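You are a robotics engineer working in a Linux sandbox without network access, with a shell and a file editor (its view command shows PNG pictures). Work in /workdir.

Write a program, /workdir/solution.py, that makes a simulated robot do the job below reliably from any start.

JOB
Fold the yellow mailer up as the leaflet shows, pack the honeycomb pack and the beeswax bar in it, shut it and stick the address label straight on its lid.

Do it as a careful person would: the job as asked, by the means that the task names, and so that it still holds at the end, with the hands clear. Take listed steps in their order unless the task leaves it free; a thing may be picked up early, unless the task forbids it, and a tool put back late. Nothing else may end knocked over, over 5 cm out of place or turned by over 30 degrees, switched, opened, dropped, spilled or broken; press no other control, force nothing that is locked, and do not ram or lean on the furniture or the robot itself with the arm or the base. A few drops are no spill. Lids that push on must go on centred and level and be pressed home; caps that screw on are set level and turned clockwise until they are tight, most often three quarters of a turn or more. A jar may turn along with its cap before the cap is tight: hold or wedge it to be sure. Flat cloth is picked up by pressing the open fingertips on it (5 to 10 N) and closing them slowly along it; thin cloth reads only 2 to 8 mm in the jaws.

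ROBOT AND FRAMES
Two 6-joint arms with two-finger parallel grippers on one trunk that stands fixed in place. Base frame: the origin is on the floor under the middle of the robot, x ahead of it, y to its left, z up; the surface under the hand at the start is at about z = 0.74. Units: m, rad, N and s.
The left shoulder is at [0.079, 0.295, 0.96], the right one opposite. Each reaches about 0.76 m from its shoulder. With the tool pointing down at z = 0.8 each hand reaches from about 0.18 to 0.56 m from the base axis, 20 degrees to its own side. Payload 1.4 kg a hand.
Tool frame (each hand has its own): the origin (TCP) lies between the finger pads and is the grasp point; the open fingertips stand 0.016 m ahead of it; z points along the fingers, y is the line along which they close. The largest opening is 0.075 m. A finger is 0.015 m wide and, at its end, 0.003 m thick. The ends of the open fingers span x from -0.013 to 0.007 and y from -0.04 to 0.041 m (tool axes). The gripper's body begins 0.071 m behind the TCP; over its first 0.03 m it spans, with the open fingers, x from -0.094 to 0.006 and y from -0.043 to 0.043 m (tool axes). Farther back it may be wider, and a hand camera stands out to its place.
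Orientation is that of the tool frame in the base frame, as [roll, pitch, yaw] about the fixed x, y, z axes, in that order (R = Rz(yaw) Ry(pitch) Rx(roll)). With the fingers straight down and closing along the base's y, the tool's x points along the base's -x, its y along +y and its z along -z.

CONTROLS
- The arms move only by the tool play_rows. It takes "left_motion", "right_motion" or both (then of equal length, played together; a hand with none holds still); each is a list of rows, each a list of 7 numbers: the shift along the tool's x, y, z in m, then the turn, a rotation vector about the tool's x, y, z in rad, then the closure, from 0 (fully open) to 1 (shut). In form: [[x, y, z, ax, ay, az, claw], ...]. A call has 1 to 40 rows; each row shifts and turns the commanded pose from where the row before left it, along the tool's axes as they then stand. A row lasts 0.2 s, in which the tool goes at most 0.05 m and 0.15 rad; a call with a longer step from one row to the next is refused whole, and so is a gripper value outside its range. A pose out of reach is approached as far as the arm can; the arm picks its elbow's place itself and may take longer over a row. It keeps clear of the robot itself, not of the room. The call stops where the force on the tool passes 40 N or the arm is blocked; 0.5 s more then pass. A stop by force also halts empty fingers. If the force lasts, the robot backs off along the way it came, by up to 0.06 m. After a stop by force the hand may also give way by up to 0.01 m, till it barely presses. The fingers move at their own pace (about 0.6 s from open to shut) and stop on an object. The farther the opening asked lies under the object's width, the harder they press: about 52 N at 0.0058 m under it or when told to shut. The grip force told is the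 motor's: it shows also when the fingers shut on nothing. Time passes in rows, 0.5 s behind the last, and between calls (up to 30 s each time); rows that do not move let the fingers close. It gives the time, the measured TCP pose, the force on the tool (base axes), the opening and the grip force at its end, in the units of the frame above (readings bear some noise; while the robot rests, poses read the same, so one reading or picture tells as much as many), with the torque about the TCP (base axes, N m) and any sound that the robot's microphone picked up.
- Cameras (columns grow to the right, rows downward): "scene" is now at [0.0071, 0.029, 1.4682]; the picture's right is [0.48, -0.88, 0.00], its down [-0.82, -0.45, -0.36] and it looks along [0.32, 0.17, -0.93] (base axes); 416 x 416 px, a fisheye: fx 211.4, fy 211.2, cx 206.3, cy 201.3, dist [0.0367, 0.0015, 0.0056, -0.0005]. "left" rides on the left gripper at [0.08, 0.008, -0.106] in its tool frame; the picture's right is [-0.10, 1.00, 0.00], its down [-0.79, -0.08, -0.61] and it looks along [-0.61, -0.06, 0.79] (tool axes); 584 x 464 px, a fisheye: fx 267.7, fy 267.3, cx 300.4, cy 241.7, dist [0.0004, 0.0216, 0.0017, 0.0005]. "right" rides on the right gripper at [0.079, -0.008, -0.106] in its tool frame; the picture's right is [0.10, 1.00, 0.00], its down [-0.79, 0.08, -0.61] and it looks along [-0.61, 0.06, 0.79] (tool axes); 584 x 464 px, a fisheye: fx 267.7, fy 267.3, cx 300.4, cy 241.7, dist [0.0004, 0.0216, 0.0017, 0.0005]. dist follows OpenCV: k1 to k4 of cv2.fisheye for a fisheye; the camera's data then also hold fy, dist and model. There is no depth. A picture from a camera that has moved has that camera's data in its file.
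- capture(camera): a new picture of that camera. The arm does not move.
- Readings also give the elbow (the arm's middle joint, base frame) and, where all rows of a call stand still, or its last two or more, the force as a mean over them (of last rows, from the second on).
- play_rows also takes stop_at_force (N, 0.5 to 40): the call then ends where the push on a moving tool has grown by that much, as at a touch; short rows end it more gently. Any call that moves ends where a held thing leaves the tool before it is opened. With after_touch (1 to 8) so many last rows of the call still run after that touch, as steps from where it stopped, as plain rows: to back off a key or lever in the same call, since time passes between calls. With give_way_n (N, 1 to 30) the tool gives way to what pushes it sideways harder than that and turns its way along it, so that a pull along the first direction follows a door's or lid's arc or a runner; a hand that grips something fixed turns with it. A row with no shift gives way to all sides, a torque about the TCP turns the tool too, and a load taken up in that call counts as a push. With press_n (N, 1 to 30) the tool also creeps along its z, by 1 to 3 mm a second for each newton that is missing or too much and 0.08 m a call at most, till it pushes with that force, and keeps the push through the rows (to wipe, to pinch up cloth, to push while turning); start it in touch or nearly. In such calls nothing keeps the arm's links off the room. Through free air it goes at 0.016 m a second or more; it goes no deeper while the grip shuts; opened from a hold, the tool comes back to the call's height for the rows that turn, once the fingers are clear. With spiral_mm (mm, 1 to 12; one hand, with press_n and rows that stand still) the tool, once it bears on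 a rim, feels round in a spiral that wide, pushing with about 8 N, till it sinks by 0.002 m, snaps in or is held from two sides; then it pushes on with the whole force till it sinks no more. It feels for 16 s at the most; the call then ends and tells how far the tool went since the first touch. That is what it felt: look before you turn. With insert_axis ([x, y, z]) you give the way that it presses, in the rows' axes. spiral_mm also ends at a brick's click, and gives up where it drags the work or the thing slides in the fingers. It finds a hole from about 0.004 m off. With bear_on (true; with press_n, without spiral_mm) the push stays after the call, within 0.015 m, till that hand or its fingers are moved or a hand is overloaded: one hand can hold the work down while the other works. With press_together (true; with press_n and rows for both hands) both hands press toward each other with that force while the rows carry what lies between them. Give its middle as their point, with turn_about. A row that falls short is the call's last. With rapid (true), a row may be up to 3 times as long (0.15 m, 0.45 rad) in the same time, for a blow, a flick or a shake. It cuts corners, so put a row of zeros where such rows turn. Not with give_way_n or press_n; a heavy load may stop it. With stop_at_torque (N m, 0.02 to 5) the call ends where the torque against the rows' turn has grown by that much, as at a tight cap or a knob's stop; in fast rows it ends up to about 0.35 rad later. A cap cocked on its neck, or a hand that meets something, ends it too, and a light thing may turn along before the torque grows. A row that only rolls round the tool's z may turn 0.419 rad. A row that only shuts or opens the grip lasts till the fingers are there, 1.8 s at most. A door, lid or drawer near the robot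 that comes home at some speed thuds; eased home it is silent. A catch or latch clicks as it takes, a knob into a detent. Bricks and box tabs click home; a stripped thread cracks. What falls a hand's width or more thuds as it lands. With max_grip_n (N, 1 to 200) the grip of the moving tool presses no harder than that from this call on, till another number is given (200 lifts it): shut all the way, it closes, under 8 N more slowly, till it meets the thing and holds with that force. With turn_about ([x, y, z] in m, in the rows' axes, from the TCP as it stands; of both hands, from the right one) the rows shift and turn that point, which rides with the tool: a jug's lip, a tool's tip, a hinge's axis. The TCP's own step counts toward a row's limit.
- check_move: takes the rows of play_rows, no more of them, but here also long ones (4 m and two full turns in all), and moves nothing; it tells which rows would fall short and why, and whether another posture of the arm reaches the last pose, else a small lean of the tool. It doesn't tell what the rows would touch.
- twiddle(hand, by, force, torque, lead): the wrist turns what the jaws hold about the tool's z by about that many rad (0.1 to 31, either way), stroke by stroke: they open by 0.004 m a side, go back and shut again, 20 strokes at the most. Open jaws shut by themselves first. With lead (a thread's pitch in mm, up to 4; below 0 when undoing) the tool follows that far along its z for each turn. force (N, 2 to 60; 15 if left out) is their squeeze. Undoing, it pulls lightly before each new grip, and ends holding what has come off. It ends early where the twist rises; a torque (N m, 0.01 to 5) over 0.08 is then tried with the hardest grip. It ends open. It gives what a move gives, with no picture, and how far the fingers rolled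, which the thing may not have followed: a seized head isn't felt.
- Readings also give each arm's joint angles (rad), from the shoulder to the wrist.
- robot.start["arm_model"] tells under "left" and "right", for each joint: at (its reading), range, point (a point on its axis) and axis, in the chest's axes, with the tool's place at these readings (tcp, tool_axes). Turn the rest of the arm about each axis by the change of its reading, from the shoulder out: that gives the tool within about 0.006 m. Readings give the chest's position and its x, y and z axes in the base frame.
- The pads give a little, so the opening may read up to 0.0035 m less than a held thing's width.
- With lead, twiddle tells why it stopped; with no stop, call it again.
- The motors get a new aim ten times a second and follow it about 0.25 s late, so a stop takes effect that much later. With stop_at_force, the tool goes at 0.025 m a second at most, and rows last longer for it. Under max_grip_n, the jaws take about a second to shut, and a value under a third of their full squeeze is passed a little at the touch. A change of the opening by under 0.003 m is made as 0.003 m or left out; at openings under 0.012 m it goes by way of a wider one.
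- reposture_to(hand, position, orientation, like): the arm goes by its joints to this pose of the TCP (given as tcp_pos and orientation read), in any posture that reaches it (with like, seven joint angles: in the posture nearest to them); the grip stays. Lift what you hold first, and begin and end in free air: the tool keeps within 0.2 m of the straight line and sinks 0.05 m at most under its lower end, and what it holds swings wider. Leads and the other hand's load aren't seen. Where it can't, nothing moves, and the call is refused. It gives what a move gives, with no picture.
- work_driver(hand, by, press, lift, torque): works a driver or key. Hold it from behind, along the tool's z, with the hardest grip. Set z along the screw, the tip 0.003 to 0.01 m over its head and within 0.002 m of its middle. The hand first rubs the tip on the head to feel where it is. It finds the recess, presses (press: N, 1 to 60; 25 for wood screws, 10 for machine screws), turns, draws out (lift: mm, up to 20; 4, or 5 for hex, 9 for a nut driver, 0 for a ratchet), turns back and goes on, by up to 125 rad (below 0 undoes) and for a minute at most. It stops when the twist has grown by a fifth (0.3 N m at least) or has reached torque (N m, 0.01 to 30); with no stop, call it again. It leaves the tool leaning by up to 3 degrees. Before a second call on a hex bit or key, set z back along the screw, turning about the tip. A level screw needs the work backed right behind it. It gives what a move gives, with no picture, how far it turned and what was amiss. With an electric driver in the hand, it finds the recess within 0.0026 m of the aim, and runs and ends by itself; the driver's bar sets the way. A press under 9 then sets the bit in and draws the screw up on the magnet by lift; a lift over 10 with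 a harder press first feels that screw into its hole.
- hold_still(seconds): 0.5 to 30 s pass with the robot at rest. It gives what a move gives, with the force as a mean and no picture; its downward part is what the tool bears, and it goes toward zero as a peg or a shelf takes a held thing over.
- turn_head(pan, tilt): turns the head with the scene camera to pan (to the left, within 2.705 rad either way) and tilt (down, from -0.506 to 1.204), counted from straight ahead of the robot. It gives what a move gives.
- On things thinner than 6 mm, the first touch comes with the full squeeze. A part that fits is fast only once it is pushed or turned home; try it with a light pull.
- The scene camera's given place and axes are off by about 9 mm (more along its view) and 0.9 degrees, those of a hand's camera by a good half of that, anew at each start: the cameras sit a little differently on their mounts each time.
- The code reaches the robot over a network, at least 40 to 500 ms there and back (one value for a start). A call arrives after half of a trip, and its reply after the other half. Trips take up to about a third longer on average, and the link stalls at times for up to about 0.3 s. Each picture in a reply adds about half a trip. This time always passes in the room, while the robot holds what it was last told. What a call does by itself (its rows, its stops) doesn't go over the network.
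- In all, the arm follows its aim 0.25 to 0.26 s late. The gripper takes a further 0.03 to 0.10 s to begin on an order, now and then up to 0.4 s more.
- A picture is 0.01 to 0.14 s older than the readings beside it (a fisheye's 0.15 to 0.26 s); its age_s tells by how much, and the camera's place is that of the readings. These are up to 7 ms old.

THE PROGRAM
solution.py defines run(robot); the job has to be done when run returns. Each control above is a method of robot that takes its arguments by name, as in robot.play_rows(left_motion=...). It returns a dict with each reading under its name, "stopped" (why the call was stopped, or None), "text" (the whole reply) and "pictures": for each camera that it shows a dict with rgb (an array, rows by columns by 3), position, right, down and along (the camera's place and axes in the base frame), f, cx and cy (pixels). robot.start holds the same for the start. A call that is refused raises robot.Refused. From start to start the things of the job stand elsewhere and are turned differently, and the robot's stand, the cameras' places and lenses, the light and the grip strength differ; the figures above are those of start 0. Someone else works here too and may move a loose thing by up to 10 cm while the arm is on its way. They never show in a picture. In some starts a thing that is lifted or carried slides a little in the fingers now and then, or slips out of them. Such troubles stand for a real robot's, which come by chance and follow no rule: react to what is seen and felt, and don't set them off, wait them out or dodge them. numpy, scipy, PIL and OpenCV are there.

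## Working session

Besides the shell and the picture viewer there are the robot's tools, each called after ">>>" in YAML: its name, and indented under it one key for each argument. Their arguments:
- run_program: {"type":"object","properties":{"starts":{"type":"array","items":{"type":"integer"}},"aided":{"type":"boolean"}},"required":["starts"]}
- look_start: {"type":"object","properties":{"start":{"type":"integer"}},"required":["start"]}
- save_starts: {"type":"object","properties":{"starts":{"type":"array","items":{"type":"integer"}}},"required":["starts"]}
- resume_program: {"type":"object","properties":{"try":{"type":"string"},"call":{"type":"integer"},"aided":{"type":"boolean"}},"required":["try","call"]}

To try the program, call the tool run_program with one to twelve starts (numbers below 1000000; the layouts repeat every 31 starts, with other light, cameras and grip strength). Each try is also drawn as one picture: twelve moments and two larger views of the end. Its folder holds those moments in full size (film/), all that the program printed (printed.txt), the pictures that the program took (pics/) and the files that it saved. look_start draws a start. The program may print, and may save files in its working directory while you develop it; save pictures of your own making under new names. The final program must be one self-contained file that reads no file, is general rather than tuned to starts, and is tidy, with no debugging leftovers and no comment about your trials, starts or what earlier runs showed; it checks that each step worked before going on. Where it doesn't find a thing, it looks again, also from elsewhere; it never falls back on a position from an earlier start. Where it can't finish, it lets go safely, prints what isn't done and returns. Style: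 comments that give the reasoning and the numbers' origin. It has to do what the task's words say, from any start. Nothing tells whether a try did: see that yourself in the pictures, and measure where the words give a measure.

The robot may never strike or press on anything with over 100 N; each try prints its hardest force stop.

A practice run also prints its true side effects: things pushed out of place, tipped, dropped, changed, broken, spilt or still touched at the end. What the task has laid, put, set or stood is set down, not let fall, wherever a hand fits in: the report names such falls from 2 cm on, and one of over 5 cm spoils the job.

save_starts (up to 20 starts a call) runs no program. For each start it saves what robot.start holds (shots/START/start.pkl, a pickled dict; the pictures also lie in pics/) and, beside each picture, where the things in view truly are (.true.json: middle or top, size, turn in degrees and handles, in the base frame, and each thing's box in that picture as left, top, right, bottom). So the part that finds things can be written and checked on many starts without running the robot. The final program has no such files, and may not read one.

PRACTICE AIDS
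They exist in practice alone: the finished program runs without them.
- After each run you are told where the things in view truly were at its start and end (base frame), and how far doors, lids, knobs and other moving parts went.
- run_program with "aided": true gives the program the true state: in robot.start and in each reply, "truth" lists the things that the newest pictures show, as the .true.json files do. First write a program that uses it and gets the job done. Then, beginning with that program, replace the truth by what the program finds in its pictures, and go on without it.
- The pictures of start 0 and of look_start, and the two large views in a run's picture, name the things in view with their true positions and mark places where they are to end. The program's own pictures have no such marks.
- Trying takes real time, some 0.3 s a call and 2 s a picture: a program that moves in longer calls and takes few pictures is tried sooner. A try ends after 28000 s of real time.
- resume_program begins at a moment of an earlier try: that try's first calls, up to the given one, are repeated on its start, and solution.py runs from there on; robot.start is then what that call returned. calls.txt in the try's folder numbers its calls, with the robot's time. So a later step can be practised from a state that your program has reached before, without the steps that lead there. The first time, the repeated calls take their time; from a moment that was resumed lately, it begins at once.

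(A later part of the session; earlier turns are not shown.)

```bash
cd /workdir/dev; sed -n 1,400p p_job.py
```

```text
GOODS = ("bar", "pack")
# Card creeps under load: in this many seconds a fold that is held has set as far as it will.
SETTLE = 7.0
# friction of card on the table
SLIDING = 0.5


def sprung(angle):
    """Where a crease comes to rest after a fold to this angle. A right angle thus takes a fold of about 160 degrees."""
    return max(0.6 * (angle - 13), 0)


def chain(side, *angles):
    """The angles of a side's three creases."""
    return {f"{side} {name}": angle for name, angle in zip(("outer", "top", "inner"), angles)}


# a side that is locked, one that has been rolled but has sprung open, and one that lies flat
LOCKED, LOOSE, FLAT = (90, 90, 90), (52, 42, 66), (0, 0, 0)
# How a side is curled up: x and z of the inner fingertip, the hand's lean and its opening. The tip lifts the edge and goes up the
# outer wall. Over the top the jaws open, so that it rides down the inner wall while the outer finger keeps the outer wall upright.
CURL = [(205, 19, 35, 0), (194, 34, 35, 0), (178, 47, 35, 0), (150, 66, 38, 0), (120, 77, 40, 15), (98, 78, 40, 35),
        (79, 73, 40, 50), (64, 62, 40, 52), (60, 48, 30, 46), (59, 34, 15, 42), (61, 24, 0, 39), (73, 15, 0, 27)]


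class Job(Worker):
    """The steps of the job. Places on the mailer are in its own axes, in mm."""

    def __init__(self, robot):
        super().__init__(robot)
        self.stations, self.route = {}, None
        # the farthest that the lid and the tuck flap have been folded
        self.most = {"lid": 0, "tuck": 0}

    def steps(self):
        """The ears are folded while the walls beside them leave room for a hand; the order is otherwise the leaflet's."""
        step = lambda action, *args, states=(): partial(self.attempt, partial(action, *args), *states)
        fold = lambda panel, *action: step(*action, states=[{panel: angle} for angle in (90, 45, 20, 0)])
        failures = [{"back": back, **chain("left", *side)} for back, side in ((46, LOOSE), (46, FLAT), (20, FLAT), (0, FLAT))]
        return [("find the things", self.survey),
                ("slide the blank into reach", self.prepare),
                ("fold the right back ear", fold("right back ear", self.back_ear, "right")),
                ("fold the front wall", fold("front", self.front)),
                ("fold the left front ear", fold("left front ear", self.front_ear, "left")),
                ("fold the left back ear", fold("left back ear", self.back_ear, "left")),
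                ("fold the right front ear", fold("right front ear", self.front_ear, "right")),
                ("raise the back wall and lock the left side", step(self.left_wall, states=[{"back": 90, **chain("left", *LOCKED)}, *failures])),
                ("lock the right side", step(self.right_wall, states=[chain("right", *side) for side in (LOCKED, LOOSE, FLAT)])),
                ("pack the goods", self.pack),
                ("fold the right wing", fold("right wing", self.wing, "right")),
                ("fold the left wing", fold("left wing", self.wing, "left")),
                ("fold the tuck flap", step(self.tuck)),
                ("shut the lid", step(self.close)),
                ("stick the label on", self.label)]

    def attempt(self, action, *states):
        """Do a step, look at the outcome, and try again if need be. states: how the card is to stand, and how else it may."""
        for _ in range(4):
            try:
                action()
                trouble = None
            except Upset as upset:
                trouble = upset
            self.look(*states)
            if states[0].items() <= self.box.angles.items() if states else trouble is None:
                return
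            print("RETRY", trouble, states and {name: self.box.angles[name] for name in states[0]})  # dev
        raise Unfinished(trouble or "the card springs back")

    # ---- making room

    def survey(self):
        for hand in HANDS:
            self.rig.anchor(hand)
        self.rig.robot.turn_head(pan=0, tilt=1.2)
        self.calibrate(8)
        view = self.look()
        for name in THINGS:
            self.find(name, view)
        self.table = table = Table(view, [self.box, *self.things.values()])
        fixed, loose = [self.things["feeder"], self.things["label"]], [self.things[name] for name in GOODS]
        # both hands reach all folds with the mailer 0.39 to 0.44 m ahead; the left hand does most at the lid
        flat = table.station(FLAT_WORK, fixed, loose, (0.4, 0), (0.03, 0.08))
        self.stations = {"flat": flat, "roll": table.station(ROLL_WORK, fixed, [], (flat.x, flat.y), (0.03, 0.05)),
                         "lid": table.station(LID_WORK, fixed, [], (0.39, 0.07), (0.02, 0.02))}
        self.route = Route(table, fixed, loose, flat)
        self.planned(view)  # dev

    def prepare(self):
        """The errors of the readings change with the posture, so they are measured once more where the work is done."""
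        self.attempt(partial(self.bring, 0.008, 2.5))
        self.calibrate(6)

    def clear_way(self):
        """Goods that lie where the blank or the hands have to go are set down farther out."""
        used = [body for box in self.route.poses(self.box) for body in box.bodies()]
        used += [placed(work, box) for work, box in zip((FLAT_WORK[len(BLANK):], ROLL_WORK, LID_WORK), self.stations.values())]
        used, shoulder = distance(fill(used)), self.arms["left"].point[0, :2]
        for name in sorted(GOODS, key=lambda name: -self.things[name].y):
            thing = self.things[name]
            if look_up(used, thing.points()).min() < 0.012:
                others = self.table.clearance([other for key, other in self.things.items() if key != name])
                room = np.minimum.reduce([used - 0.07, others - 0.08, self.table.inside - 0.065, np.zeros_like(used)])
                reach = np.maximum(np.abs(np.linalg.norm(RASTER - shoulder, axis=2) - 0.35) - 0.06, 0) + np.maximum(0.29 - RASTER[..., 0], 0)
                cost = 20 * (reach - room) + np.linalg.norm(RASTER - [thing.x, thing.y], axis=2)
                self.shift(name, thing.at(*RASTER.reshape(-1, 2)[cost.argmin()], 0), 0.015)

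    def bring(self, metres=0.025, degrees=6):
        """Slide the blank to its station, stroke by stroke, unless it lies that near it."""
        for _ in range(14):
            self.clear_way()
            if near(self.box, self.stations["flat"], metres, degrees):
                return
            poses = self.route.poses(self.box)
            # the rest of the way in equal strokes of up to 60 degrees or 18 cm
            strokes = np.ceil((len(poses) - 1) / 6)
            self.drag(poses[:int(np.ceil((len(poses) - 1) / strokes)) + 1])
            self.look()
        raise Unfinished("the blank could not be slid into place")

    def drag(self, poses, force=8.0):
        """Slide the blank through some poses. One hand's fingertips cannot turn it, so both hands press, far apart."""
        tracks = np.array([placed(self.box.spots(), box) for box in poses])
        free = self.table.clearance([self.things["feeder"], self.things["label"]])
        spare = np.minimum(look_up(self.table.inside, tracks).min(0) - 0.02, look_up(free, tracks).min(0) - 0.09)
        cost = {}
        for hand, arm in self.arms.items():
            # an upright hand works from 0.27 to 0.46 m from its shoulder; farther out it has to lean
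            reach = np.linalg.norm((tracks - arm.point[0])[..., :2], axis=2)
            short = np.minimum.reduce([spare, reach.min(0) - 0.27, tracks[..., 0].min(0) - 0.28, spare * 0])
            cost[hand] = np.maximum(reach.max(0) - 0.46, 0) ** 2 * 8 - 10 * short
        between = (tracks[:, :, None, 1] - tracks[:, None, :, 1]).min(0)
        score = np.minimum(between, 0.22) - 0.1 * between - cost["left"][:, None] - cost["right"]
        paths = {}
        for hand, spot in zip(HANDS, np.unravel_index(np.argmax(score), score.shape)):
            turns = [tool(SIGN[hand] * Y, -X, 15, pitch) for pitch in range(0, 51, 3)]
            paths[hand] = self.room(hand, beside=[]).best([Aim(p, R, 1, corner(R)) for p in tracks[:, spot]] for R in turns)
        for hand in HANDS:
            self.travel(hand, paths[hand][0].but(UP * 0.02))
        if self.moved():
            return
        self.rig.move({hand: [path[0].but(-UP * 0.002), path[0].but(push=-UP * force)] for hand, path in paths.items()}, step=0.01)

        def pull(a, b):
            # the table's friction is fed forward, or the soft arms would trail by a centimetre or two; the fingers bend by 4 mm more
            way = (b.p - a.p) / max(np.linalg.norm(b.p - a.p), 0.002)
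            return b.but(way * 0.004, push=(SLIDING * way - UP) * force)

        self.rig.move({hand: [pull(a, b) for a, b in zip(path, path[1:])] for hand, path in paths.items()}, step=0.012, rest=1)
        self.box = goal = poses[-1]
        self.show("dragged", *HANDS)  # dev
        # the card creeps under the fingertips and falls a tenth behind; on the last stroke the hands go on by what is missing
        ends = {hand: path[-1] for hand, path in paths.items()}
        for _ in range(3 * near(goal, self.stations["flat"], 0.001, 0.1)):
            if not self.glance(self.eyes.view()) or near(self.box, goal, 0.004, 1.2) or not near(self.box, goal, 0.04, 15):
                break
            before, ends = ends, {hand: aim.but(p=goal.p(*self.box.local(aim.p))) for hand, aim in ends.items()}
            self.rig.move({hand: [pull(before[hand], aim)] for hand, aim in ends.items()}, step=0.008, rest=1)
            self.box = goal
        self.rig.move({hand: [aim.but(push=-UP * force), aim, aim.but(UP * 0.03)] for hand, aim in ends.items()})

    # ---- folds that begin flat on the table

    def hold(self, hand, spots, work, folds=()):
        """Pin the card to the table at one of some spots, leaning so as to leave room for the other hand's aims (work)
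        and for the card on its way (folds). 18 N give the card a hold of 9 N on the table."""
        poses = self.pressing(hand, [self.box.p(*spot, CARD) for spot in spots])
        # a later spot in the list counts as 8 degrees more of lean
        ranked = sorted(((np.degrees(np.arccos(-aim.R[2, 2])) + 8 * k, aim) for aims in poses for k, aim in enumerate(aims)), key=lambda pair: pair[0])
        aim = self.room(hand, folds, work).best([aim for _, aim in ranked], lambda aim: [aim, aim.but(UP * 0.02)])
        print("hold", self.box.local(aim.p), aim.R[:, 2], aim.R[:, 0])  # dev
        self.travel(hand, aim.but(UP * 0.02))
        self.confirm()
        self.press(hand, aim, 18)

    def against(self, hand, *path, **options):
        """Push along the table while the hand that holds the card pushes back as hard, so that the card stays put."""
        other = self.arms[OTHER[hand]].aim
        back = [other.but(push=np.r_[-aim.push[:2], other.push[2]]) for aim in path]
        self.rig.move({hand: path, OTHER[hand]: back}, **options)

    def swing(self, hand, name, hinge, camera, least, marks):
        """Gives aims for the outer finger of the half open hand along an arc about a crease that lies on the table. They push
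        toward the crease (push) and round it (drive). The hand is pitched just enough to reach the arc's marks."""
        hinge, out, camera = self.box.p(*hinge, CARD / 2), self.box.R @ [*PANELS[name][2], 0], self.box.R @ camera

        def arc(pitch, angle, radius, push=0.0, lean=10, opening=30, drive=0.0):
            R = tool(-out, camera, lean, pitch)
            c, s = np.cos(np.radians(angle)), np.sin(np.radians(angle))
            along, normal = out * c + UP * s, out * s - UP * c
            return Aim(hinge + (along * radius + normal * CARD / 2) / 1000, R, claw(opening), fingertip(R, out, opening), -along * push - normal * drive)

        return partial(arc, self.room(hand, beside=[], but=[name]).best(range(least, 51, 3), lambda pitch: [arc(pitch, *mark) for mark in marks]))

    def crack(self, hand, arc, length, top, push):
        """A flat panel leaves no gap for a finger. Its edge is lifted by friction, which sets the crease by about 10 degrees.
        Gives the table's height as the finger has felt it."""
        arm, start = self.arms[hand], arc(0, length + 6)
        self.travel(hand, start.but(UP * 0.025))
        for push, deep in ((push, 0.002), (push * 1.15, 0.0035), (push * 1.15, 0.005)):
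            self.rig.go(hand, start.but(UP * 0.02), start.but(UP * 0.012), step=0.006)
            level = self.touch(hand, start)
            # the finger stays on the table while the push grows, or it would ride over the edge
            self.against(hand, start.but(level - UP * deep), *[arc(0, length - 1, push).but(level - UP * deep * part) for part in (1, 0.85, 0.7, 0.55)])
            self.show("pushed", hand, OTHER[hand])  # dev
            self.against(hand, arc(0, length - 1, push).but(level),
                         *[arc(a, length - 1, push).but(level + UP * (0.001 + a / 12000)) for a in np.linspace(5, top, 7)])
            self.show("cracked", hand)  # dev
            # with no edge to bear on, the push carries the finger on
            slipped = (arm.where() - arm.aim.p) @ unit(arm.aim.push) > 0.0085
            self.against(hand, arc(top, length + 7).but(level), arc(top / 2, length + 9).but(level))
            if not slipped:
                break
        return level

    def over_fold(self, hand, name, arc, radius, angle, drive):
        """The finger, once under a panel, takes it over the top, holds it there, and lets it come back."""
        path = [arc(a, radius, 0, np.clip(32 - a / 5, 10, 20), 30, drive) for a in np.linspace(60, angle, 9)]
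        self.against(hand, arc(48, radius - 1, 1, 20, 30, drive), *path, step=0.012)
        self.show("folded", hand)  # dev
        self.rig.wait(SETTLE)
        self.against(hand, *[arc(a, radius + 2) for a in np.linspace(angle - 10, 70, 5)], step=0.02)
        self.rig.go(hand, self.arms[hand].aim.but(UP * 0.03))
        self.box.angles[name] = 90

    def back_ear(self, side):
        self.bring()
        s, name, length, radius, angle = SIGN[side], side + " back ear", 53.8, 42, 157
        marks = [(0, length + 7, 0, 20), (45, radius, 0, 20), (90, radius), (130, radius), (angle, radius)]
        arc, level = self.swing(side, name, (s * 94.7, 82), -Y, 10, marks), np.zeros(3)
        self.hold(OTHER[side], [(-s * 55, 25), (-s * 70, 30)], [arc(*mark) for mark in marks], [{name: a} for a in np.linspace(0, angle, 16)])
        if self.box.angles[name] == 0:
            # an upright blade meets the edge with its whole end, which grips best
            level = self.crack(side, self.swing(side, name, (s * 94.7, 82), -Y, 0, [(0, length + 9), (42, length)]), length, 42, 8)
        else:
            self.travel(side, arc(0, length + 12, 0, 20).but(UP * 0.03))
        self.rig.go(side, arc(0, length + 5, 0, 20).but(level + UP * 0.002), step=0.008, rest=1)
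        self.against(side, *[arc(a, length - 4 - a / 4, 3.5, 20).but(level + UP * 0.002) for a in range(0, 37, 6)], step=0.01)
        self.show("raised", side)  # dev
        self.over_fold(side, name, arc, radius, angle, 0)

    def crack_side(self, side):
        """The finger takes the inner wall's edge between its two tabs. A push of over 9 N would buckle the innermost crease
        first; that would then take all of the roll, and the tabs would stay short of the floor."""
        s, marks = SIGN[side], [(0, 70), (52, 61)]
        if self.box.angles[side + " top"] == 0:
            arc = self.swing(side, side + " inner", (s * 157, -7), -Y, 0, marks)
            self.hold(OTHER[side], [(-s * 20, 0), (-s * 40, 0)], [arc(*mark) for mark in marks])
            self.crack(side, arc, 61, 52, 7.5)
            self.rig.go(side, self.arms[side].aim.but(UP * 0.02))
            self.box.angles[side + " top"] = 10
            self.show("let", side)  # dev
            self.look()

    def on_ear(self, side, back, pitch, opening):
        """The hand astride a back ear that is folded in, with the back wall at some angle."""
        name = side + " back ear"
        p = self.box.on(name, (SIGN[side] * 130.7, 93, 0), {"back": back, name: 90})[0]
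        return Aim(p, self.box.R @ tool(X, -Y, 0, pitch), claw(opening))

    def least_pitch(self, side):
        return self.room(side, beside=[], but=PANELS).best(range(0, 31, 3), lambda pitch: [self.on_ear(side, self.box.angles["back"], pitch, 30)])

    def crack_front(self):
        """The front wall's crease is too stiff for a lift by friction. So the left hand pins the wall to the table,
        and the right hand swings all the rest of the blank up by an ear."""
        box, angle = self.box, 42
        ear, hinge = self.on_ear("right", 0, self.least_pitch("right"), 30), box.p(0, -59, CARD / 2)
        turn = lambda a: rot(box.R @ X * np.radians(a))
        tipped = lambda *angles: [ear.but(claw=1).turned(hinge, turn(a)) for a in np.linspace(*angles)]
        self.hold("left", [(-15, -81)], tipped(0, angle, 3), [(placed(FACES["floor"], box) - hinge) @ turn(angle + 5).T + hinge])
        self.pinch("right", ear)
        pin = self.arms["left"].aim.but(push=np.zeros(3))
        self.rig.go("right", *tipped(0, angle, 13), step=0.012, rest=12)
        self.show("tipped", "left", "right")  # dev
        # the pin goes before the blank is laid back, or the crease would be bent flat again
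        self.rig.go("right", *tipped(angle, 20, 4), step=0.02)
        self.rig.go("left", pin, pin.but(UP * 0.035))
        self.rig.go("right", *tipped(20, 0, 4), step=0.015)
        box.angles["front"] = 20
        self.let_go("right")
        self.look()

    def front(self):
        self.bring()
        if self.box.angles["front"] == 0:
            self.crack_front()
            self.bring()
        radius, angle = 45.5, 152
        marks = [(0, 64, 0, 25, 50), (0, radius, 0, 25, 50), (45, radius, 0, 20), (90, radius), (130, radius), (angle, radius)]
        arc = self.swing("left", "front", (-62, -59), -X, 18, marks)
        self.hold("right", [(40, 22), (60, 22)], [arc(*mark) for mark in marks], [{"front": a} for a in np.linspace(0, angle, 16)])
        self.travel("left", arc(*marks[0]).but(UP * 0.029))
        self.rig.go("left", arc(*marks[0]).but(UP * 0.004), step=0.01)
        self.against("left", arc(0, radius + 2, 1, 25, 50).but(UP * 0.004), step=0.008)
        self.against("left", *[arc(a, radius, 3, 25 - a / 8, 50 - a / 2, min(a / 5, 3)).but(UP * 0.003) for a in range(0, 37, 6)], step=0.01)
        self.show("raised", "left")  # dev
        # the crease yields at about 180 N mm, which is 4 N at the finger
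        self.over_fold("left", "front", arc, radius, angle, 4)

    def front_ear(self, side):
        """The ear stands in the air, so the hand pinches it and turns it with the wrist. The wall is held a little short
        of upright, which keeps the ear's lower edge off the floor."""
        self.bring()
        box, s, name, last = self.box, SIGN[side], side + " front ear", 156

        def aim(angle, opening=0):
            p, R = box.on(name, (s * 130.7, -96, 0), {"front": 87, name: angle})
            x, z = R[:, 0] * -s, R[:, 1]
            return Aim(p, np.c_[x, cross(z, x), z], claw(opening))

        # the wrist's range may not reach back to the ear's angle; the closing jaws then turn the ear the first bit
        now = box.angles[name] - 3
        astride = lambda angle: aim(angle, 45).but(p=aim(now).p)
        first = self.room(side, beside=[], but=[name, "front"]).best(np.arange(now, now + 43, 3), lambda angle: [astride(angle)])
        work = [astride(first)] + [aim(angle, 15) for angle in np.linspace(30, last, 13)]
        self.hold(OTHER[side], [(-s * 40, 22), (-s * 60, 22)], work, [{name: 45}, {name: 90}])
        self.pinch(side, astride(first), shut=aim(first))
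        for angles in ((first, 90), (90, last)):
            self.rig.go(side, *[aim(angle) for angle in np.linspace(*angles, 7)], step=0.01, turn=0.14)
            self.show("ear", side)  # dev
            self.check_pinch(side)
            box.angles[name] = sprung(angles[1])
        self.rig.wait(SETTLE)
        self.rig.go(side, *[aim(angle) for angle in np.linspace(last, 90, 6)], step=0.015, turn=0.14)
        box.angles[name] = 90
        self.let_go(side, 0.03)

    # ---- the side walls

    def raise_back(self):
        """A pinch is rigid and the wrist tilts only so far, so the hands take turns at the ears. The right one ends holding."""
        box, rest = self.box, 90 - self.box.angles["back"]
        turns = 1 if rest < 52 - self.least_pitch("right") else max(2, int(np.ceil(rest / (52 - max(map(self.least_pitch, HANDS))))))
        turn, side = rest / turns, HANDS[turns % 2]
        # the blade's sloping edge must stay off the lid
        first = max(47 - turn, *map(self.least_pitch, HANDS[-turns:]))
        for _ in range(turns):
            back = box.angles["back"]
            self.pinch(side, self.on_ear(side, back, first, 30))
            self.stow(OTHER[side])
            self.rig.go(side, *[self.on_ear(side, back + b, first + b, 0).but(push=-UP * 5) for b in np.linspace(0, turn, 9)], step=0.012)
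            box.angles["back"] = back + turn
            self.show("up", side)  # dev
            self.check_pinch(side)
            side = OTHER[side]

    def roll(self, side):
        """Curl a side's three panels up and over the ears, and squeeze them till the tabs click into the floor's slots."""
        s, arm, grip, clicks = SIGN[side], self.arms[side], self.arms[OTHER[side]].aim, self.rig.clicks

        def aim(x, z, lean, opening):
            R = self.box.R @ tool(-s * X, -Y, lean, 30)
            return Aim(self.box.p(s * x, -14, z), R, claw(opening), fingertip(R, self.box.R @ (-s * X), opening))

        # the other hand, which pinches the far side, presses the box down and twists so as to press this side down too
        self.rig.go(OTHER[side], grip.but(R=rot(self.box.R @ Y * s * 0.06) @ grip.R, push=-UP * 10), rest=1)
        self.show("bear", OTHER[side])  # dev
        self.glance(self.eyes.view())
        self.travel(side, aim(232, 34, 35, 0))
        self.rig.go(side, aim(229, 14, 35, 0), step=0.008)
        # the edge stands only 6 to 10 mm high, so the fingertips skim the table; their lowest corner is 1.7 mm under the aim
        level = self.touch(side, aim(229, 1.7, 35, 0))
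        self.rig.go(side, aim(228, 3, 35, 0).but(level), aim(212, 3, 35, 0).but(level), step=0.008)
        self.show("under", side)  # dev
        for part in (CURL[:3], CURL[3:7], CURL[7:]):  # dev
            self.rig.go(side, *[aim(*at) for at in part], step=0.008); self.show(str(part[-1][:2]), side)  # dev
        #final self.rig.go(side, *[aim(*at) for at in CURL], step=0.008)
        for z in (10, 8, 8):
            # only a pinch low down brings the tabs over the slots; three layers of card then read under 10.5 mm
            self.rig.go(side, aim(76, z + 1, 0, 26), aim(94.5, z, 0, 0), step=0.004, rest=3, max_grip_n=200)
            self.show("shut", side)  # dev
            if 0.005 < arm.width < 0.0105:
                # a light grip lets the fingers slide, and they wipe the inner wall down into the slots
                self.rig.go(side, aim(94.5, z, 0, 0), rest=2, max_grip_n=7)
                self.rig.go(side, aim(94.5, 4, 0, 0).but(push=arm.aim.R[:, 2] * 18), step=0.004, rest=2)
                self.show("wiped", side)  # dev
                self.rig.go(side, aim(94.5, 6, 0, 0))
            if self.rig.clicks > clicks or arm.width < 0.005:
                break
        self.box.angles.update(chain(side, *(LOCKED if self.rig.clicks > clicks else FLAT if arm.width < 0.005 else LOOSE)))
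        self.rig.go(side, aim(82, 7, 0, 25), rest=2, max_grip_n=200)
        self.rig.go(side, aim(82, 75, 0, 25), rest=1)

    def left_wall(self):
        """The back wall would spring back, so it is held till the left side has locked its ear in."""
        self.bring()
        self.crack_side("left")
        self.raise_back()
        self.roll("left")

    def on_wall(self, box):
        return Aim(box.p(-94.5, -20, 34), box.R @ tool(X, -Y, 0, 30), claw(35))

    def slide(self, station="lid", metres=0.025, degrees=6):
        """Unless the box is that near a station, pinch its left wall and slide it there."""
        goal = self.stations[station]
        if not near(self.box, goal, metres, degrees):
```

```bash
cd /workdir/dev; sed -n 400,766p p_job.py
```

```text
        if not near(self.box, goal, metres, degrees):
            self.pinch("left", self.on_wall(self.box), 0.045)
            self.rig.go("left", self.on_wall(goal).but(claw=1), step=0.012, turn=0.05, rest=1)
            self.box = self.box.at(goal.x, goal.y, goal.yaw)
            self.show("carried", "left")  # dev
            self.look()

    def right_wall(self):
        """The hand needs more room for this than for the flat work, so the box may first have to get away from the feeder."""
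        self.slide("roll", 0.012, 3)
        self.crack_side("right")
        self.pinch("left", self.on_wall(self.box), 0.045)
        self.roll("right")

    # ---- the goods

    def grips(self, thing, opening):
        """Ways to hold a thing across its width, by pitch and by the side the camera is on."""
        return {(pitch, way): Aim(thing.p(0, 0, 7), rz(thing.yaw) @ tool(Y, way * X, 0, pitch), claw(opening), TIP + [0.006, 0, 0])
                for pitch in range(0, 41, 8) for way in (1, -1)}

    def nudge(self, name):
        """Draw a thing that no grip reaches toward the middle of the left arm's range, with a fingertip on its top."""
        thing, shoulder = self.things[name], self.arms["left"].point[0]
        top = thing.p(0, 0, thing.size[2])
        free = np.minimum(self.table.clearance([self.box] + [other for key, other in self.things.items() if key != name]), self.table.inside)
        end = min((top + rz(turn) @ X * far for turn in range(0, 360, 15) for far in (0.05, 0.08, 0.11)),
                  key=lambda p: abs(np.linalg.norm((p - shoulder)[:2]) - 0.37) + 0.1 * np.linalg.norm(p - top)
                  + 5 * max(0.05 - look_up(free, np.linspace(top, p, 8)[3:]).min(), 0))
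        over, start, stop, off = self.room("left", but=[name]).best(self.pressing("left", [top + UP * 0.025, top, end, end + UP * 0.025]))
        self.travel("left", over)
        self.press("left", start, 5)
        push = 5 * (SLIDING * unit(end - top) - UP)
        self.rig.go("left", start.but(push=push), stop.but(push=push), stop.but(push=-UP * 5), stop, off, step=0.012)
        self.things[name] = thing.at(*end[:2], thing.yaw)
        self.show("nudged", "left")  # dev

    def take(self, name, goal, over):
        """Grip a thing so that it can be put at the goal. Gives the aim for that, or None."""
        arm, thing = self.arms["left"], self.things[name]
        takes, puts = self.grips(thing, 75), self.grips(goal, thing.size[1] + 10)
        try:
            first, second = self.room("left", but=[name]).best(
                ((a, b) for a in takes for b in puts if a[0] == b[0]),
                lambda pair: [takes[pair[0]], puts[pair[1]], takes[pair[0]].but(UP * 0.045), puts[pair[1]].but(UP * over)], 0.3)
        except Upset:
            self.nudge(name)
            return None
        print("grip", first, second)  # dev
        # a last look from just above, since the thing may have been moved meanwhile
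        self.travel("left", takes[first].but(UP * 0.045), rest=1)
        seen = self.spot(self.eyes.view("left"), name, 0.04)
        if seen is None or not near(seen, thing, 0.02, 15, 180):
            return None
        seen.yaw = thing.yaw + (seen.yaw - thing.yaw + 90) % 180 - 90
        take = self.grips(seen, 75)[first]
        self.rig.go("left", take.but(UP * 0.04), take, step=0.012, rest=1)
        self.rig.go("left", take.but(claw=1), rest=5, max_grip_n=25)
        self.show("taken", "left")  # dev
        if abs(arm.width * 1000 - thing.size[1] + 2) > 5:
            self.rig.go("left", take, take, take, take.but(UP * 0.045), step=0.015, max_grip_n=200)
            return None
        del self.things[name]
        arm.load = (seen.points() - take.tip()) @ take.R + TIP
        return puts[second]

    def shift(self, name, goal, over):
        """Set a thing down at a goal, coming from a height over it."""
        arm = self.arms["left"]
        holds = lambda: arm.width * 1000 > goal.size[1] - 7
        for _ in range(6):
            put = self.take(name, goal, over)
            if put:
                self.rig.go("left", arm.aim.but(UP * 0.015), step=0.012)
                if holds():
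                    self.travel("left", put.but(UP * over, claw=1))
                    self.show("over", "left")  # dev
                if holds():
                    self.rig.go("left", put.but(UP * 0.012, claw=1), step=0.015)
                    self.rig.go("left", put.but(claw=1), step=0.005, rest=1)
                    self.show("down", "left")  # dev
                arm.load = Arm.load
                if holds():
                    self.things[name] = goal
                    self.rig.go("left", put, rest=2, max_grip_n=200)
                    self.rig.go("left", put.but(UP * max(over, 0.04)), step=0.015)
                    return
                self.rig.go("left", arm.aim.but(UP * 0.04), max_grip_n=200)
            self.find(name)
        raise Unfinished(f"the {name} could not be moved")

    def pack(self):
        """The goods lie side by side, lengthwise from front to back, clear of where the wings and the tuck flap come down."""
        for name, x in (("bar", 42), ("pack", -30)):
            self.attempt(self.slide)
            spot = self.box.p(x, 4, CARD)
            self.shift(name, Thing(*spot[:2], self.box.yaw + 90, self.things[name].size, spot[2]), 0.072)
        self.look()

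    # ---- the lid

    def on_lid(self, side, x, y, z, opening):
        """The hand comes from its own side, with the blades' sloping edges about upright, astride the plane of the upright lid."""
        return Aim(self.box.p(SIGN[side] * x, y, z), self.box.R @ tool(Y, SIGN[side] * X, 0, 50), claw(opening), TIP - [0.006, 0, 0])

    def wing(self, side):
        """The front finger goes round the wing's crease; the other then lies behind the lid, and the jaws finish the fold."""
        self.slide()
        box, s, holder = self.box, SIGN[side], OTHER[side]

        def aim(angle, force=0.0, reach=35):
            c, n = np.cos(np.radians(angle)), np.sin(np.radians(angle))
            y = 59 - reach * n - CARD / 2
            opening = min(55, 59 + CARD / 2 - y + (167 - angle) / 3.5)
            return self.on_lid(side, 87 + reach * c, y + opening / 2, 136, opening).but(push=box.R @ [-s * n, -c, 0] * force)

        def both(*path):
            # the hand that pinches the lid's top takes up the push and its moment
            grip = self.arms[holder].aim
            back = [grip.but(push=-aim.push, twist=cross(aim.push, aim.p - grip.p)) for aim in path]
            self.rig.move({side: path, holder: back}, step=0.008)
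            self.show("wing", side)  # dev

        self.pinch(holder, self.on_lid(holder, 55, 59, 160, 40), 0.075)
        self.travel(side, aim(-16, 0, 75))
        self.rig.go(side, aim(-35, 0, 43), step=0.015)
        both(aim(-12, 1.5), *[aim(angle, 3) for angle in (8, 35, 65, 95, 120, 140)], aim(155, 2), aim(167, 0, 34))
        self.rig.wait(4)
        both(aim(150, 0, 31), aim(125, 0, 30), aim(100, 0, 30), aim(60, 0, 33), aim(30, 0, 60))
        box.angles[side + " wing"] = 90
        self.let_go(holder, 0.075)

    def hold_rim(self):
        """The right hand bears on the middle of its wall, which loads both corners and so keeps the box from turning."""
        R = self.box.R @ tool(-X, -Y, 30, 10)
        rim = Aim(self.box.p(96, 5, 60), R, 1, corner(R))
        self.travel("right", rim.but(UP * 0.015))
        self.confirm()
        self.press("right", rim, 18)

    def tuck(self):
        """Fold the tuck flap as far as the wrist turns, so that a fingertip can later rest on it."""
        self.slide()
        box, grip = self.box, self.on_lid("left", 45, 59, 205, 40)
        turned = lambda angle: grip.but(claw=1).turned(box.p(0, 59, 174), rot(box.R @ X * np.radians(angle)))
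        self.hold_rim()
        last = self.room("left", but=["tuck"]).best(range(86, 59, -2), lambda angle: [turned(angle)])
        self.pinch("left", grip, 0.04)
        self.rig.go("left", *[turned(angle) for angle in np.linspace(0, last, 10)], step=0.012)
        self.show(f"tuck {last}", "left")  # dev
        self.check_pinch("left")
        self.rig.wait(4)
        self.most["tuck"], box.angles["tuck"] = last + 3, sprung(last + 3)
        self.rig.go("left", *[turned(angle) for angle in np.linspace(last, box.angles["tuck"], 5)], step=0.015)
        self.let_go("left", 0.04)

    def on_tuck(self, place, lid, tuck, off=0.0):
        """The front finger of the open hand on the tuck flap's outside, with the force that holds both creases there.
        place: where along the flap, and the hand's pitch."""
        box, (x, pitch) = self.box, place
        R, angles, moments, levers = box.R @ tool(Y, -X, 15, pitch), {"lid": lid, "tuck": tuck}, [], []
        p = box.on("tuck", (x, 231.7 + 39, -CARD / 2 - off), angles)[0]
        # a crease is a spring from its rest to the farthest that it has been folded, and yields there at about 1 N mm a mm
        for name, strength in (("lid", 0.175), ("tuck", 0.16)):
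            most = max(self.most[name], angles[name], 13)
            moments.append(strength * max(angles[name] - sprung(most), 0) / (most - sprung(most)))
            levers.append(cross(box.R @ X, p - box.on(name, (x, PANELS[name][1][1], 0), angles)[0]))
        return Aim(p, R, claw(72), fingertip(R, box.R @ -Y, 72), np.linalg.lstsq(levers, moments, rcond=None)[0] * (off == 0))

    def on_top(self, place, lid, radius, opening, force=0.0, off=0.0, lean=3):
        """The back finger on the lid's top."""
        p, axes = self.box.on("lid", (place[0], 117 + radius, -CARD / 2 - off), {"lid": lid})
        R = self.box.R @ tool(Y, -X, lean, place[1])
        return Aim(p, R, claw(opening), fingertip(R, self.box.R @ Y, opening), axes[:, 2] * force)

    def resting(self):
        return sprung(self.most["lid"]), sprung(self.most["tuck"])

    def lead(self, place, *stages):
        """The fingertip sticks to the flap by friction, so its place sets both creases, as long as neither is eased.
        The arm is soft, so after each stage the aims are shifted by what the hand has missed."""
        arm, bias = self.arms["left"], np.zeros(3)
        self.rig.go("left", self.on_tuck(place, *self.resting(), 12), rest=1)
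        for stage in ([(*self.resting(), 1), *stages[0]], *stages[1:]):
            aims = [self.on_tuck(place, *angles) for angles in stage]
            self.rig.go("left", *[aim.but(bias) for aim in aims], step=0.008)
            self.show(f"lead {stage[-1]} {bias * 1000 @ self.box.R}", "left")  # dev
            self.most = {name: max(self.most[name], angle) for name, angle in zip(("lid", "tuck"), stage[-1])}
            missed = aims[-1].p - arm.where()
            if missed @ self.box.R @ Y < -0.012:
                self.leave_tuck(place)
                raise Upset("the finger has slipped off the tuck flap")
            bias = np.clip(bias + 0.6 * missed, -0.02, 0.02) * [1, 1, 0]

    def leave_tuck(self, place):
        """Out to the front first and then up, in case the finger has got under the flap."""
        aim, z = self.on_tuck(place, 0, 0, 1), self.box.local(self.arms["left"].where())[2]
        self.rig.go("left", *[aim.but(p=self.box.p(place[0], *at)) for at in ((-92, max(z, 75)), (-92, 165), (-50, 195))], step=0.02, rest=1)
        self.box.angles.update(zip(("lid", "tuck"), self.resting()))

    def soften(self, place):
        """A finger would slip against new creases. So first the flap is folded farther, and then the lid, with the flap outside."""
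        if self.most["tuck"] < 100:
            self.lead(place, [(6, 45, 0.1), (13, 50), (18, 62), (23, 78), (29, 92)], [(38, 106)])
            self.rig.wait(2)
            self.rig.go("left", *[self.on_tuck(place, *at) for at in ((27, 80, 2), (*self.resting(), 3), (*self.resting(), 14))], step=0.015)
        if self.most["lid"] < 80:
            lid, shut = self.resting()[0], lambda lid, force=0, off=0: self.on_top(place, lid, 88, 0, force, off + 3, 0)
            behind = shut(lid, 0, 18)
            self.rig.go("left", behind.but(p=self.box.p(place[0], 45, 225)), rest=2)
            self.rig.go("left", behind.but(UP * 0.04), behind, shut(lid, 0, 4), *[shut(a, 2.3) for a in np.linspace(lid + 5, 85, 9)], step=0.012)
            self.show("soft", "left")  # dev
            self.rig.wait(6)
            # the soft arm stays 4 degrees short, and a fold that is held sets like a quick one that goes 9 degrees farther
            self.most["lid"] = 90
            self.rig.go("left", *[shut(a) for a in np.linspace(78, 48, 4)], shut(48, 0, 45), step=0.02)
            self.rig.go("left", self.on_tuck(place, *self.resting(), 30))

    def close(self):
        """The flap's end passes inside the front wall if it is folded by over 103 degrees when the lid is at 63; 118 leaves 14 mm."""
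        if self.most["lid"] == 0:
            self.slide()
        box = self.box
        self.hold_rim()
        place = self.room("left", but=PANELS).best(itertools.product((15, 5, -5, -15, -25), (15, 25)),
                                                   lambda place: [self.on_tuck(place, *at) for at in ((*self.resting(), 14), (40, 110), (69, 119))])
        print("close", place)  # dev
        self.travel("left", self.on_tuck(place, *self.resting(), 14))
        self.soften(place)
        lid = self.resting()[0]
        self.lead(place, *[[(max(a, lid + 3), b)] for a, b in ((48, 68), (50, 80), (51, 92), (52, 105), (53, 113), (55, 117), (60, 118), (65, 119), (69, 119))])
        # The jaws narrow till the back finger bears on the lid, so the flap's end is under the wall's rim even if the front one has slid.
        last, R = self.arms["left"].aim, box.R @ tool(Y, -X, 12, place[1])
        self.rig.go("left", *[last.but(R=R, claw=claw(opening), at=fingertip(R, box.R @ -Y, opening)) for opening in np.linspace(68, 50, 6)], rest=1)
        self.show("cupped", "left")  # dev
        # the flap then springs against the wall's inside, and friction keeps it down
        self.rig.go("left", *[self.on_top(place, 77, 57, opening, 3, 0, 10) for opening in (55, 61, 67, 72)], self.on_top(place, 79, 60, 72, 3), step=0.008)
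        self.show("down", "left")  # dev
        self.stow("right")
        self.rig.go("left", self.on_top(place, 90, 66, 72), self.on_top(place, 90, 66, 72, 10), step=0.005, rest=10)
        self.show("home", "left")  # dev
        self.rig.go("left", self.on_top(place, 90, 66, 72), self.on_top(place, 90, 66, 72, 0, 25), step=0.01)
        # seen from above, a lid that has sprung up hides in the box's outline; the hand's camera sees it from the side
        self.most["lid"] = 98
        self.leave_tuck(place)
        shut = box.at(box.x, box.y, box.yaw, lid=90, tuck=90)
        view = self.eyes.view("left")
        print("shut?", view.agreement(shut), view.agreement(box))  # dev
        if view.agreement(box) > view.agreement(shut):
            raise Upset("the lid has sprung up again")
        self.box = shut

    # ---- the label

    def on_label(self, label, way, y, z, tilt, opening=0):
        """The hand at a label's free end, pointing along it and down by tilt, one finger over the other."""
        return Aim(label.p(0, y, z), rz(label.yaw) @ tool(Y, way * X, 90 - tilt), claw(opening))

    def address(self):
        """The label's place on the shut lid, as the leaflet shows it."""
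        x, y, top = self.box.p(21, 0, 61)
        return Thing(x, y, self.box.yaw, THINGS["label"][0], top)

    def peel(self, deeper):
        """The label's end stands out over the feeder's bar: the lower finger goes under it and bends it up, and the hand
        draws it off upward. Gives the side that the camera is on."""
        arm, view = self.arms["right"], self.look()

        def path(label, way, tilt):
            s, c = np.sin(np.radians(tilt)), np.cos(np.radians(tilt))
            lower = lambda y, z, opening: self.on_label(label, way, y + s * opening / 2, z + c * opening / 2, tilt, opening)
            # The lower fingertip passes 9 mm clear of the label's end, goes level under it, and then round the bar, 24 mm from that end.
            start = lower(-40 - (9 - 10 * c) / s, -10, 44)
            curl = np.r_[np.linspace((deeper - 31, -10, 44), (deeper - 29, 1, 28), 5), np.linspace((deeper - 29, 1, 28), (-23, 11, 12), 5)[1:]]
            return [start.but(-start.R[:, 2] * 0.04), start] + [lower(*at) for at in (*curl, (-20, 14, 0), (-23, 28, 0), (-30, 50, 0), (-30, 90, 0))]

        feeder, label = self.find("feeder", view), self.find("label", view)
        label.yaw += 180 * (rz(label.yaw)[:2, 1] @ [feeder.x - label.x, feeder.y - label.y] < 0)
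        way, tilt = self.room("right", but=["label", "feeder"]).best(
            ((way, tilt) for tilt in (45, 50, 40, 55, 35, 60, 65) for way in (1, -1)),
            lambda how: [path(label, *how)[k] for k in (0, 1, 2, 11, 14)] + [self.on_label(self.address(), how[0], -25, 10, 40)])
        print("peel", way, tilt)  # dev
        self.travel("right", path(label, way, tilt)[0], rest=2)
        seen = self.spot(self.eyes.view("right"), "label", 0.04)
        if seen is None or not near(seen, label, 0.015, 10, 180):
            raise Upset("the label is not where it was")
        seen.yaw = label.yaw + (seen.yaw - label.yaw + 90) % 180 - 90
        aims = path(seen, way, tilt)
        self.rig.go("right", *aims[:2], step=0.012, rest=1)
        self.rig.go("right", aims[2], step=0.005, rest=1)
        self.rig.go("right", *aims[3:11], rest=1)
        # jaws that snap shut would wrench at the part that still sticks
        self.rig.go("right", aims[11], rest=5, max_grip_n=7)
        self.show("shut", "right")  # dev
        self.rig.go("right", *aims[12:], step=0.006, rest=1)
        self.show("peeled", "right")  # dev
        del self.things["label"]
        arm.load = block(np.linspace(-25, 25, 6), (0,), np.linspace(20, 82, 7)) / 1000
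        return way

    def lay(self, way):
        """The far end goes down first and sticks; the hand then lowers the rest, and the other hand pins it while the fingers leave."""
        arm, place, tilt = self.arms["right"], self.address(), 40
        # the label in the hand: its shift across, how far it stands out of the fingers, its turn and its droop
        held = np.array([0, 66, 0, 4.0])
        steep = lambda: held[1] * np.sin(np.radians(tilt + held[3])) * 0.97

        def grip(z, hover=0.0):
            # with the far end in its place and the fingers z over the lid; the label bends, which shortens it a little
            aim = self.on_label(place, way, 40 - np.sqrt(held[1] ** 2 - 1.15 * z * z), z + hover, tilt)
            normal = aim.R[:, 1] * np.sign(aim.R[2, 1])
            return aim.but(place.p(-held[0], 0, 0) - place.p(0, 0, 0), R=rot(normal * -np.radians(held[2])) @ aim.R)

        def sheet(x):
            tip, R = arm.pose()
            normal = R[:, 1] * np.sign(R[2, 1])
            corners = block((-25, 25), (x[1] - 80, x[1]), (0, 0.2)) @ (rz(x[2]) @ rx(-x[3])).T + [x[0], 0, 0]
            return [tip + corners @ [cross(R[:, 2], normal), R[:, 2], normal] / 1000]

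        self.travel("right", grip(steep(), 25))
        load, arm.load = arm.load, Arm.load
        turns = [self.box.R @ tool(rz(yaw) @ Y, rz(yaw) @ -X, 0, pitch) for pitch in (30, 40, 50) for yaw in (0, -15, -30)]
        dab = self.room("left", beside=[grip(8).but(claw=claw(14))], but=PANELS).best(
            (Aim(place.p(0, 24, 0), R, 1, TIP + [0.006, 0, 0]) for R in turns), lambda aim: [aim, aim.but(-aim.R[:, 2] * 0.05)])
        arm.load = load
        self.travel("left", dab.but(-dab.R[:, 2] * 0.11 + self.box.R @ Y * 0.02, claw=0), rest=1)
        self.confirm()
        view = self.eyes.view("left")
        change, _, found = view.fit(lambda x: sheet(held + x), [4, 5, 8, 8], "white", (25, 15, 8, 4, 2))
        held += change
        self.measured(view, sheet(held), held, found)  # dev
        arm.load = Arm.load
        if found < 0.3:
            raise Upset("the label is not in the hand")
        self.rig.go("right", grip(steep(), 15), grip(steep()), grip(25), grip(10), step=0.004, rest=1)
        self.show("laid", "right")  # dev
        self.rig.go("left", dab.but(-dab.R[:, 2] * 0.02), rest=1)
        self.press("left", dab, 12)
        free = arm.aim.but(arm.aim.R[:, 1] * np.sign(arm.aim.R[2, 1]) * 0.006, claw=claw(12))
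        self.rig.go("right", free, rest=2)
        self.rig.go("right", free.but(self.box.R @ -Y * 0.04), step=0.004)
        self.show("back", "right")  # dev
        self.stow("right")
        # from the part that sticks outward, so that no blister is left
        for y in (10, -3, -15, -26, -35, 35):
            slack, spot = self.arms["left"].aim.but(push=np.zeros(3)), dab.but(p=place.p(0, y, 0))
            self.rig.go("left", slack, slack.but(UP * 0.014), spot.but(UP * 0.012), step=0.012)
            self.press("left", spot, 10)

    def label(self):
        way = None
        for deeper in (0, 3, -3, 6, 0):
            try:
                if not len(self.arms["right"].load):
                    way = self.peel(deeper)
                self.lay(way)
            except Upset as upset:
                print("RETRY", upset)  # dev
                self.look()
                continue
            view = self.look()
            self.things["label"] = self.address()
            seen = self.spot(view, "label", 0.08)
            if seen and near(seen, self.address(), 0.02, 6, 180):
                return
            raise Unfinished("the label does not lie straight in its place")
        raise Unfinished("the label could not be taken")
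```

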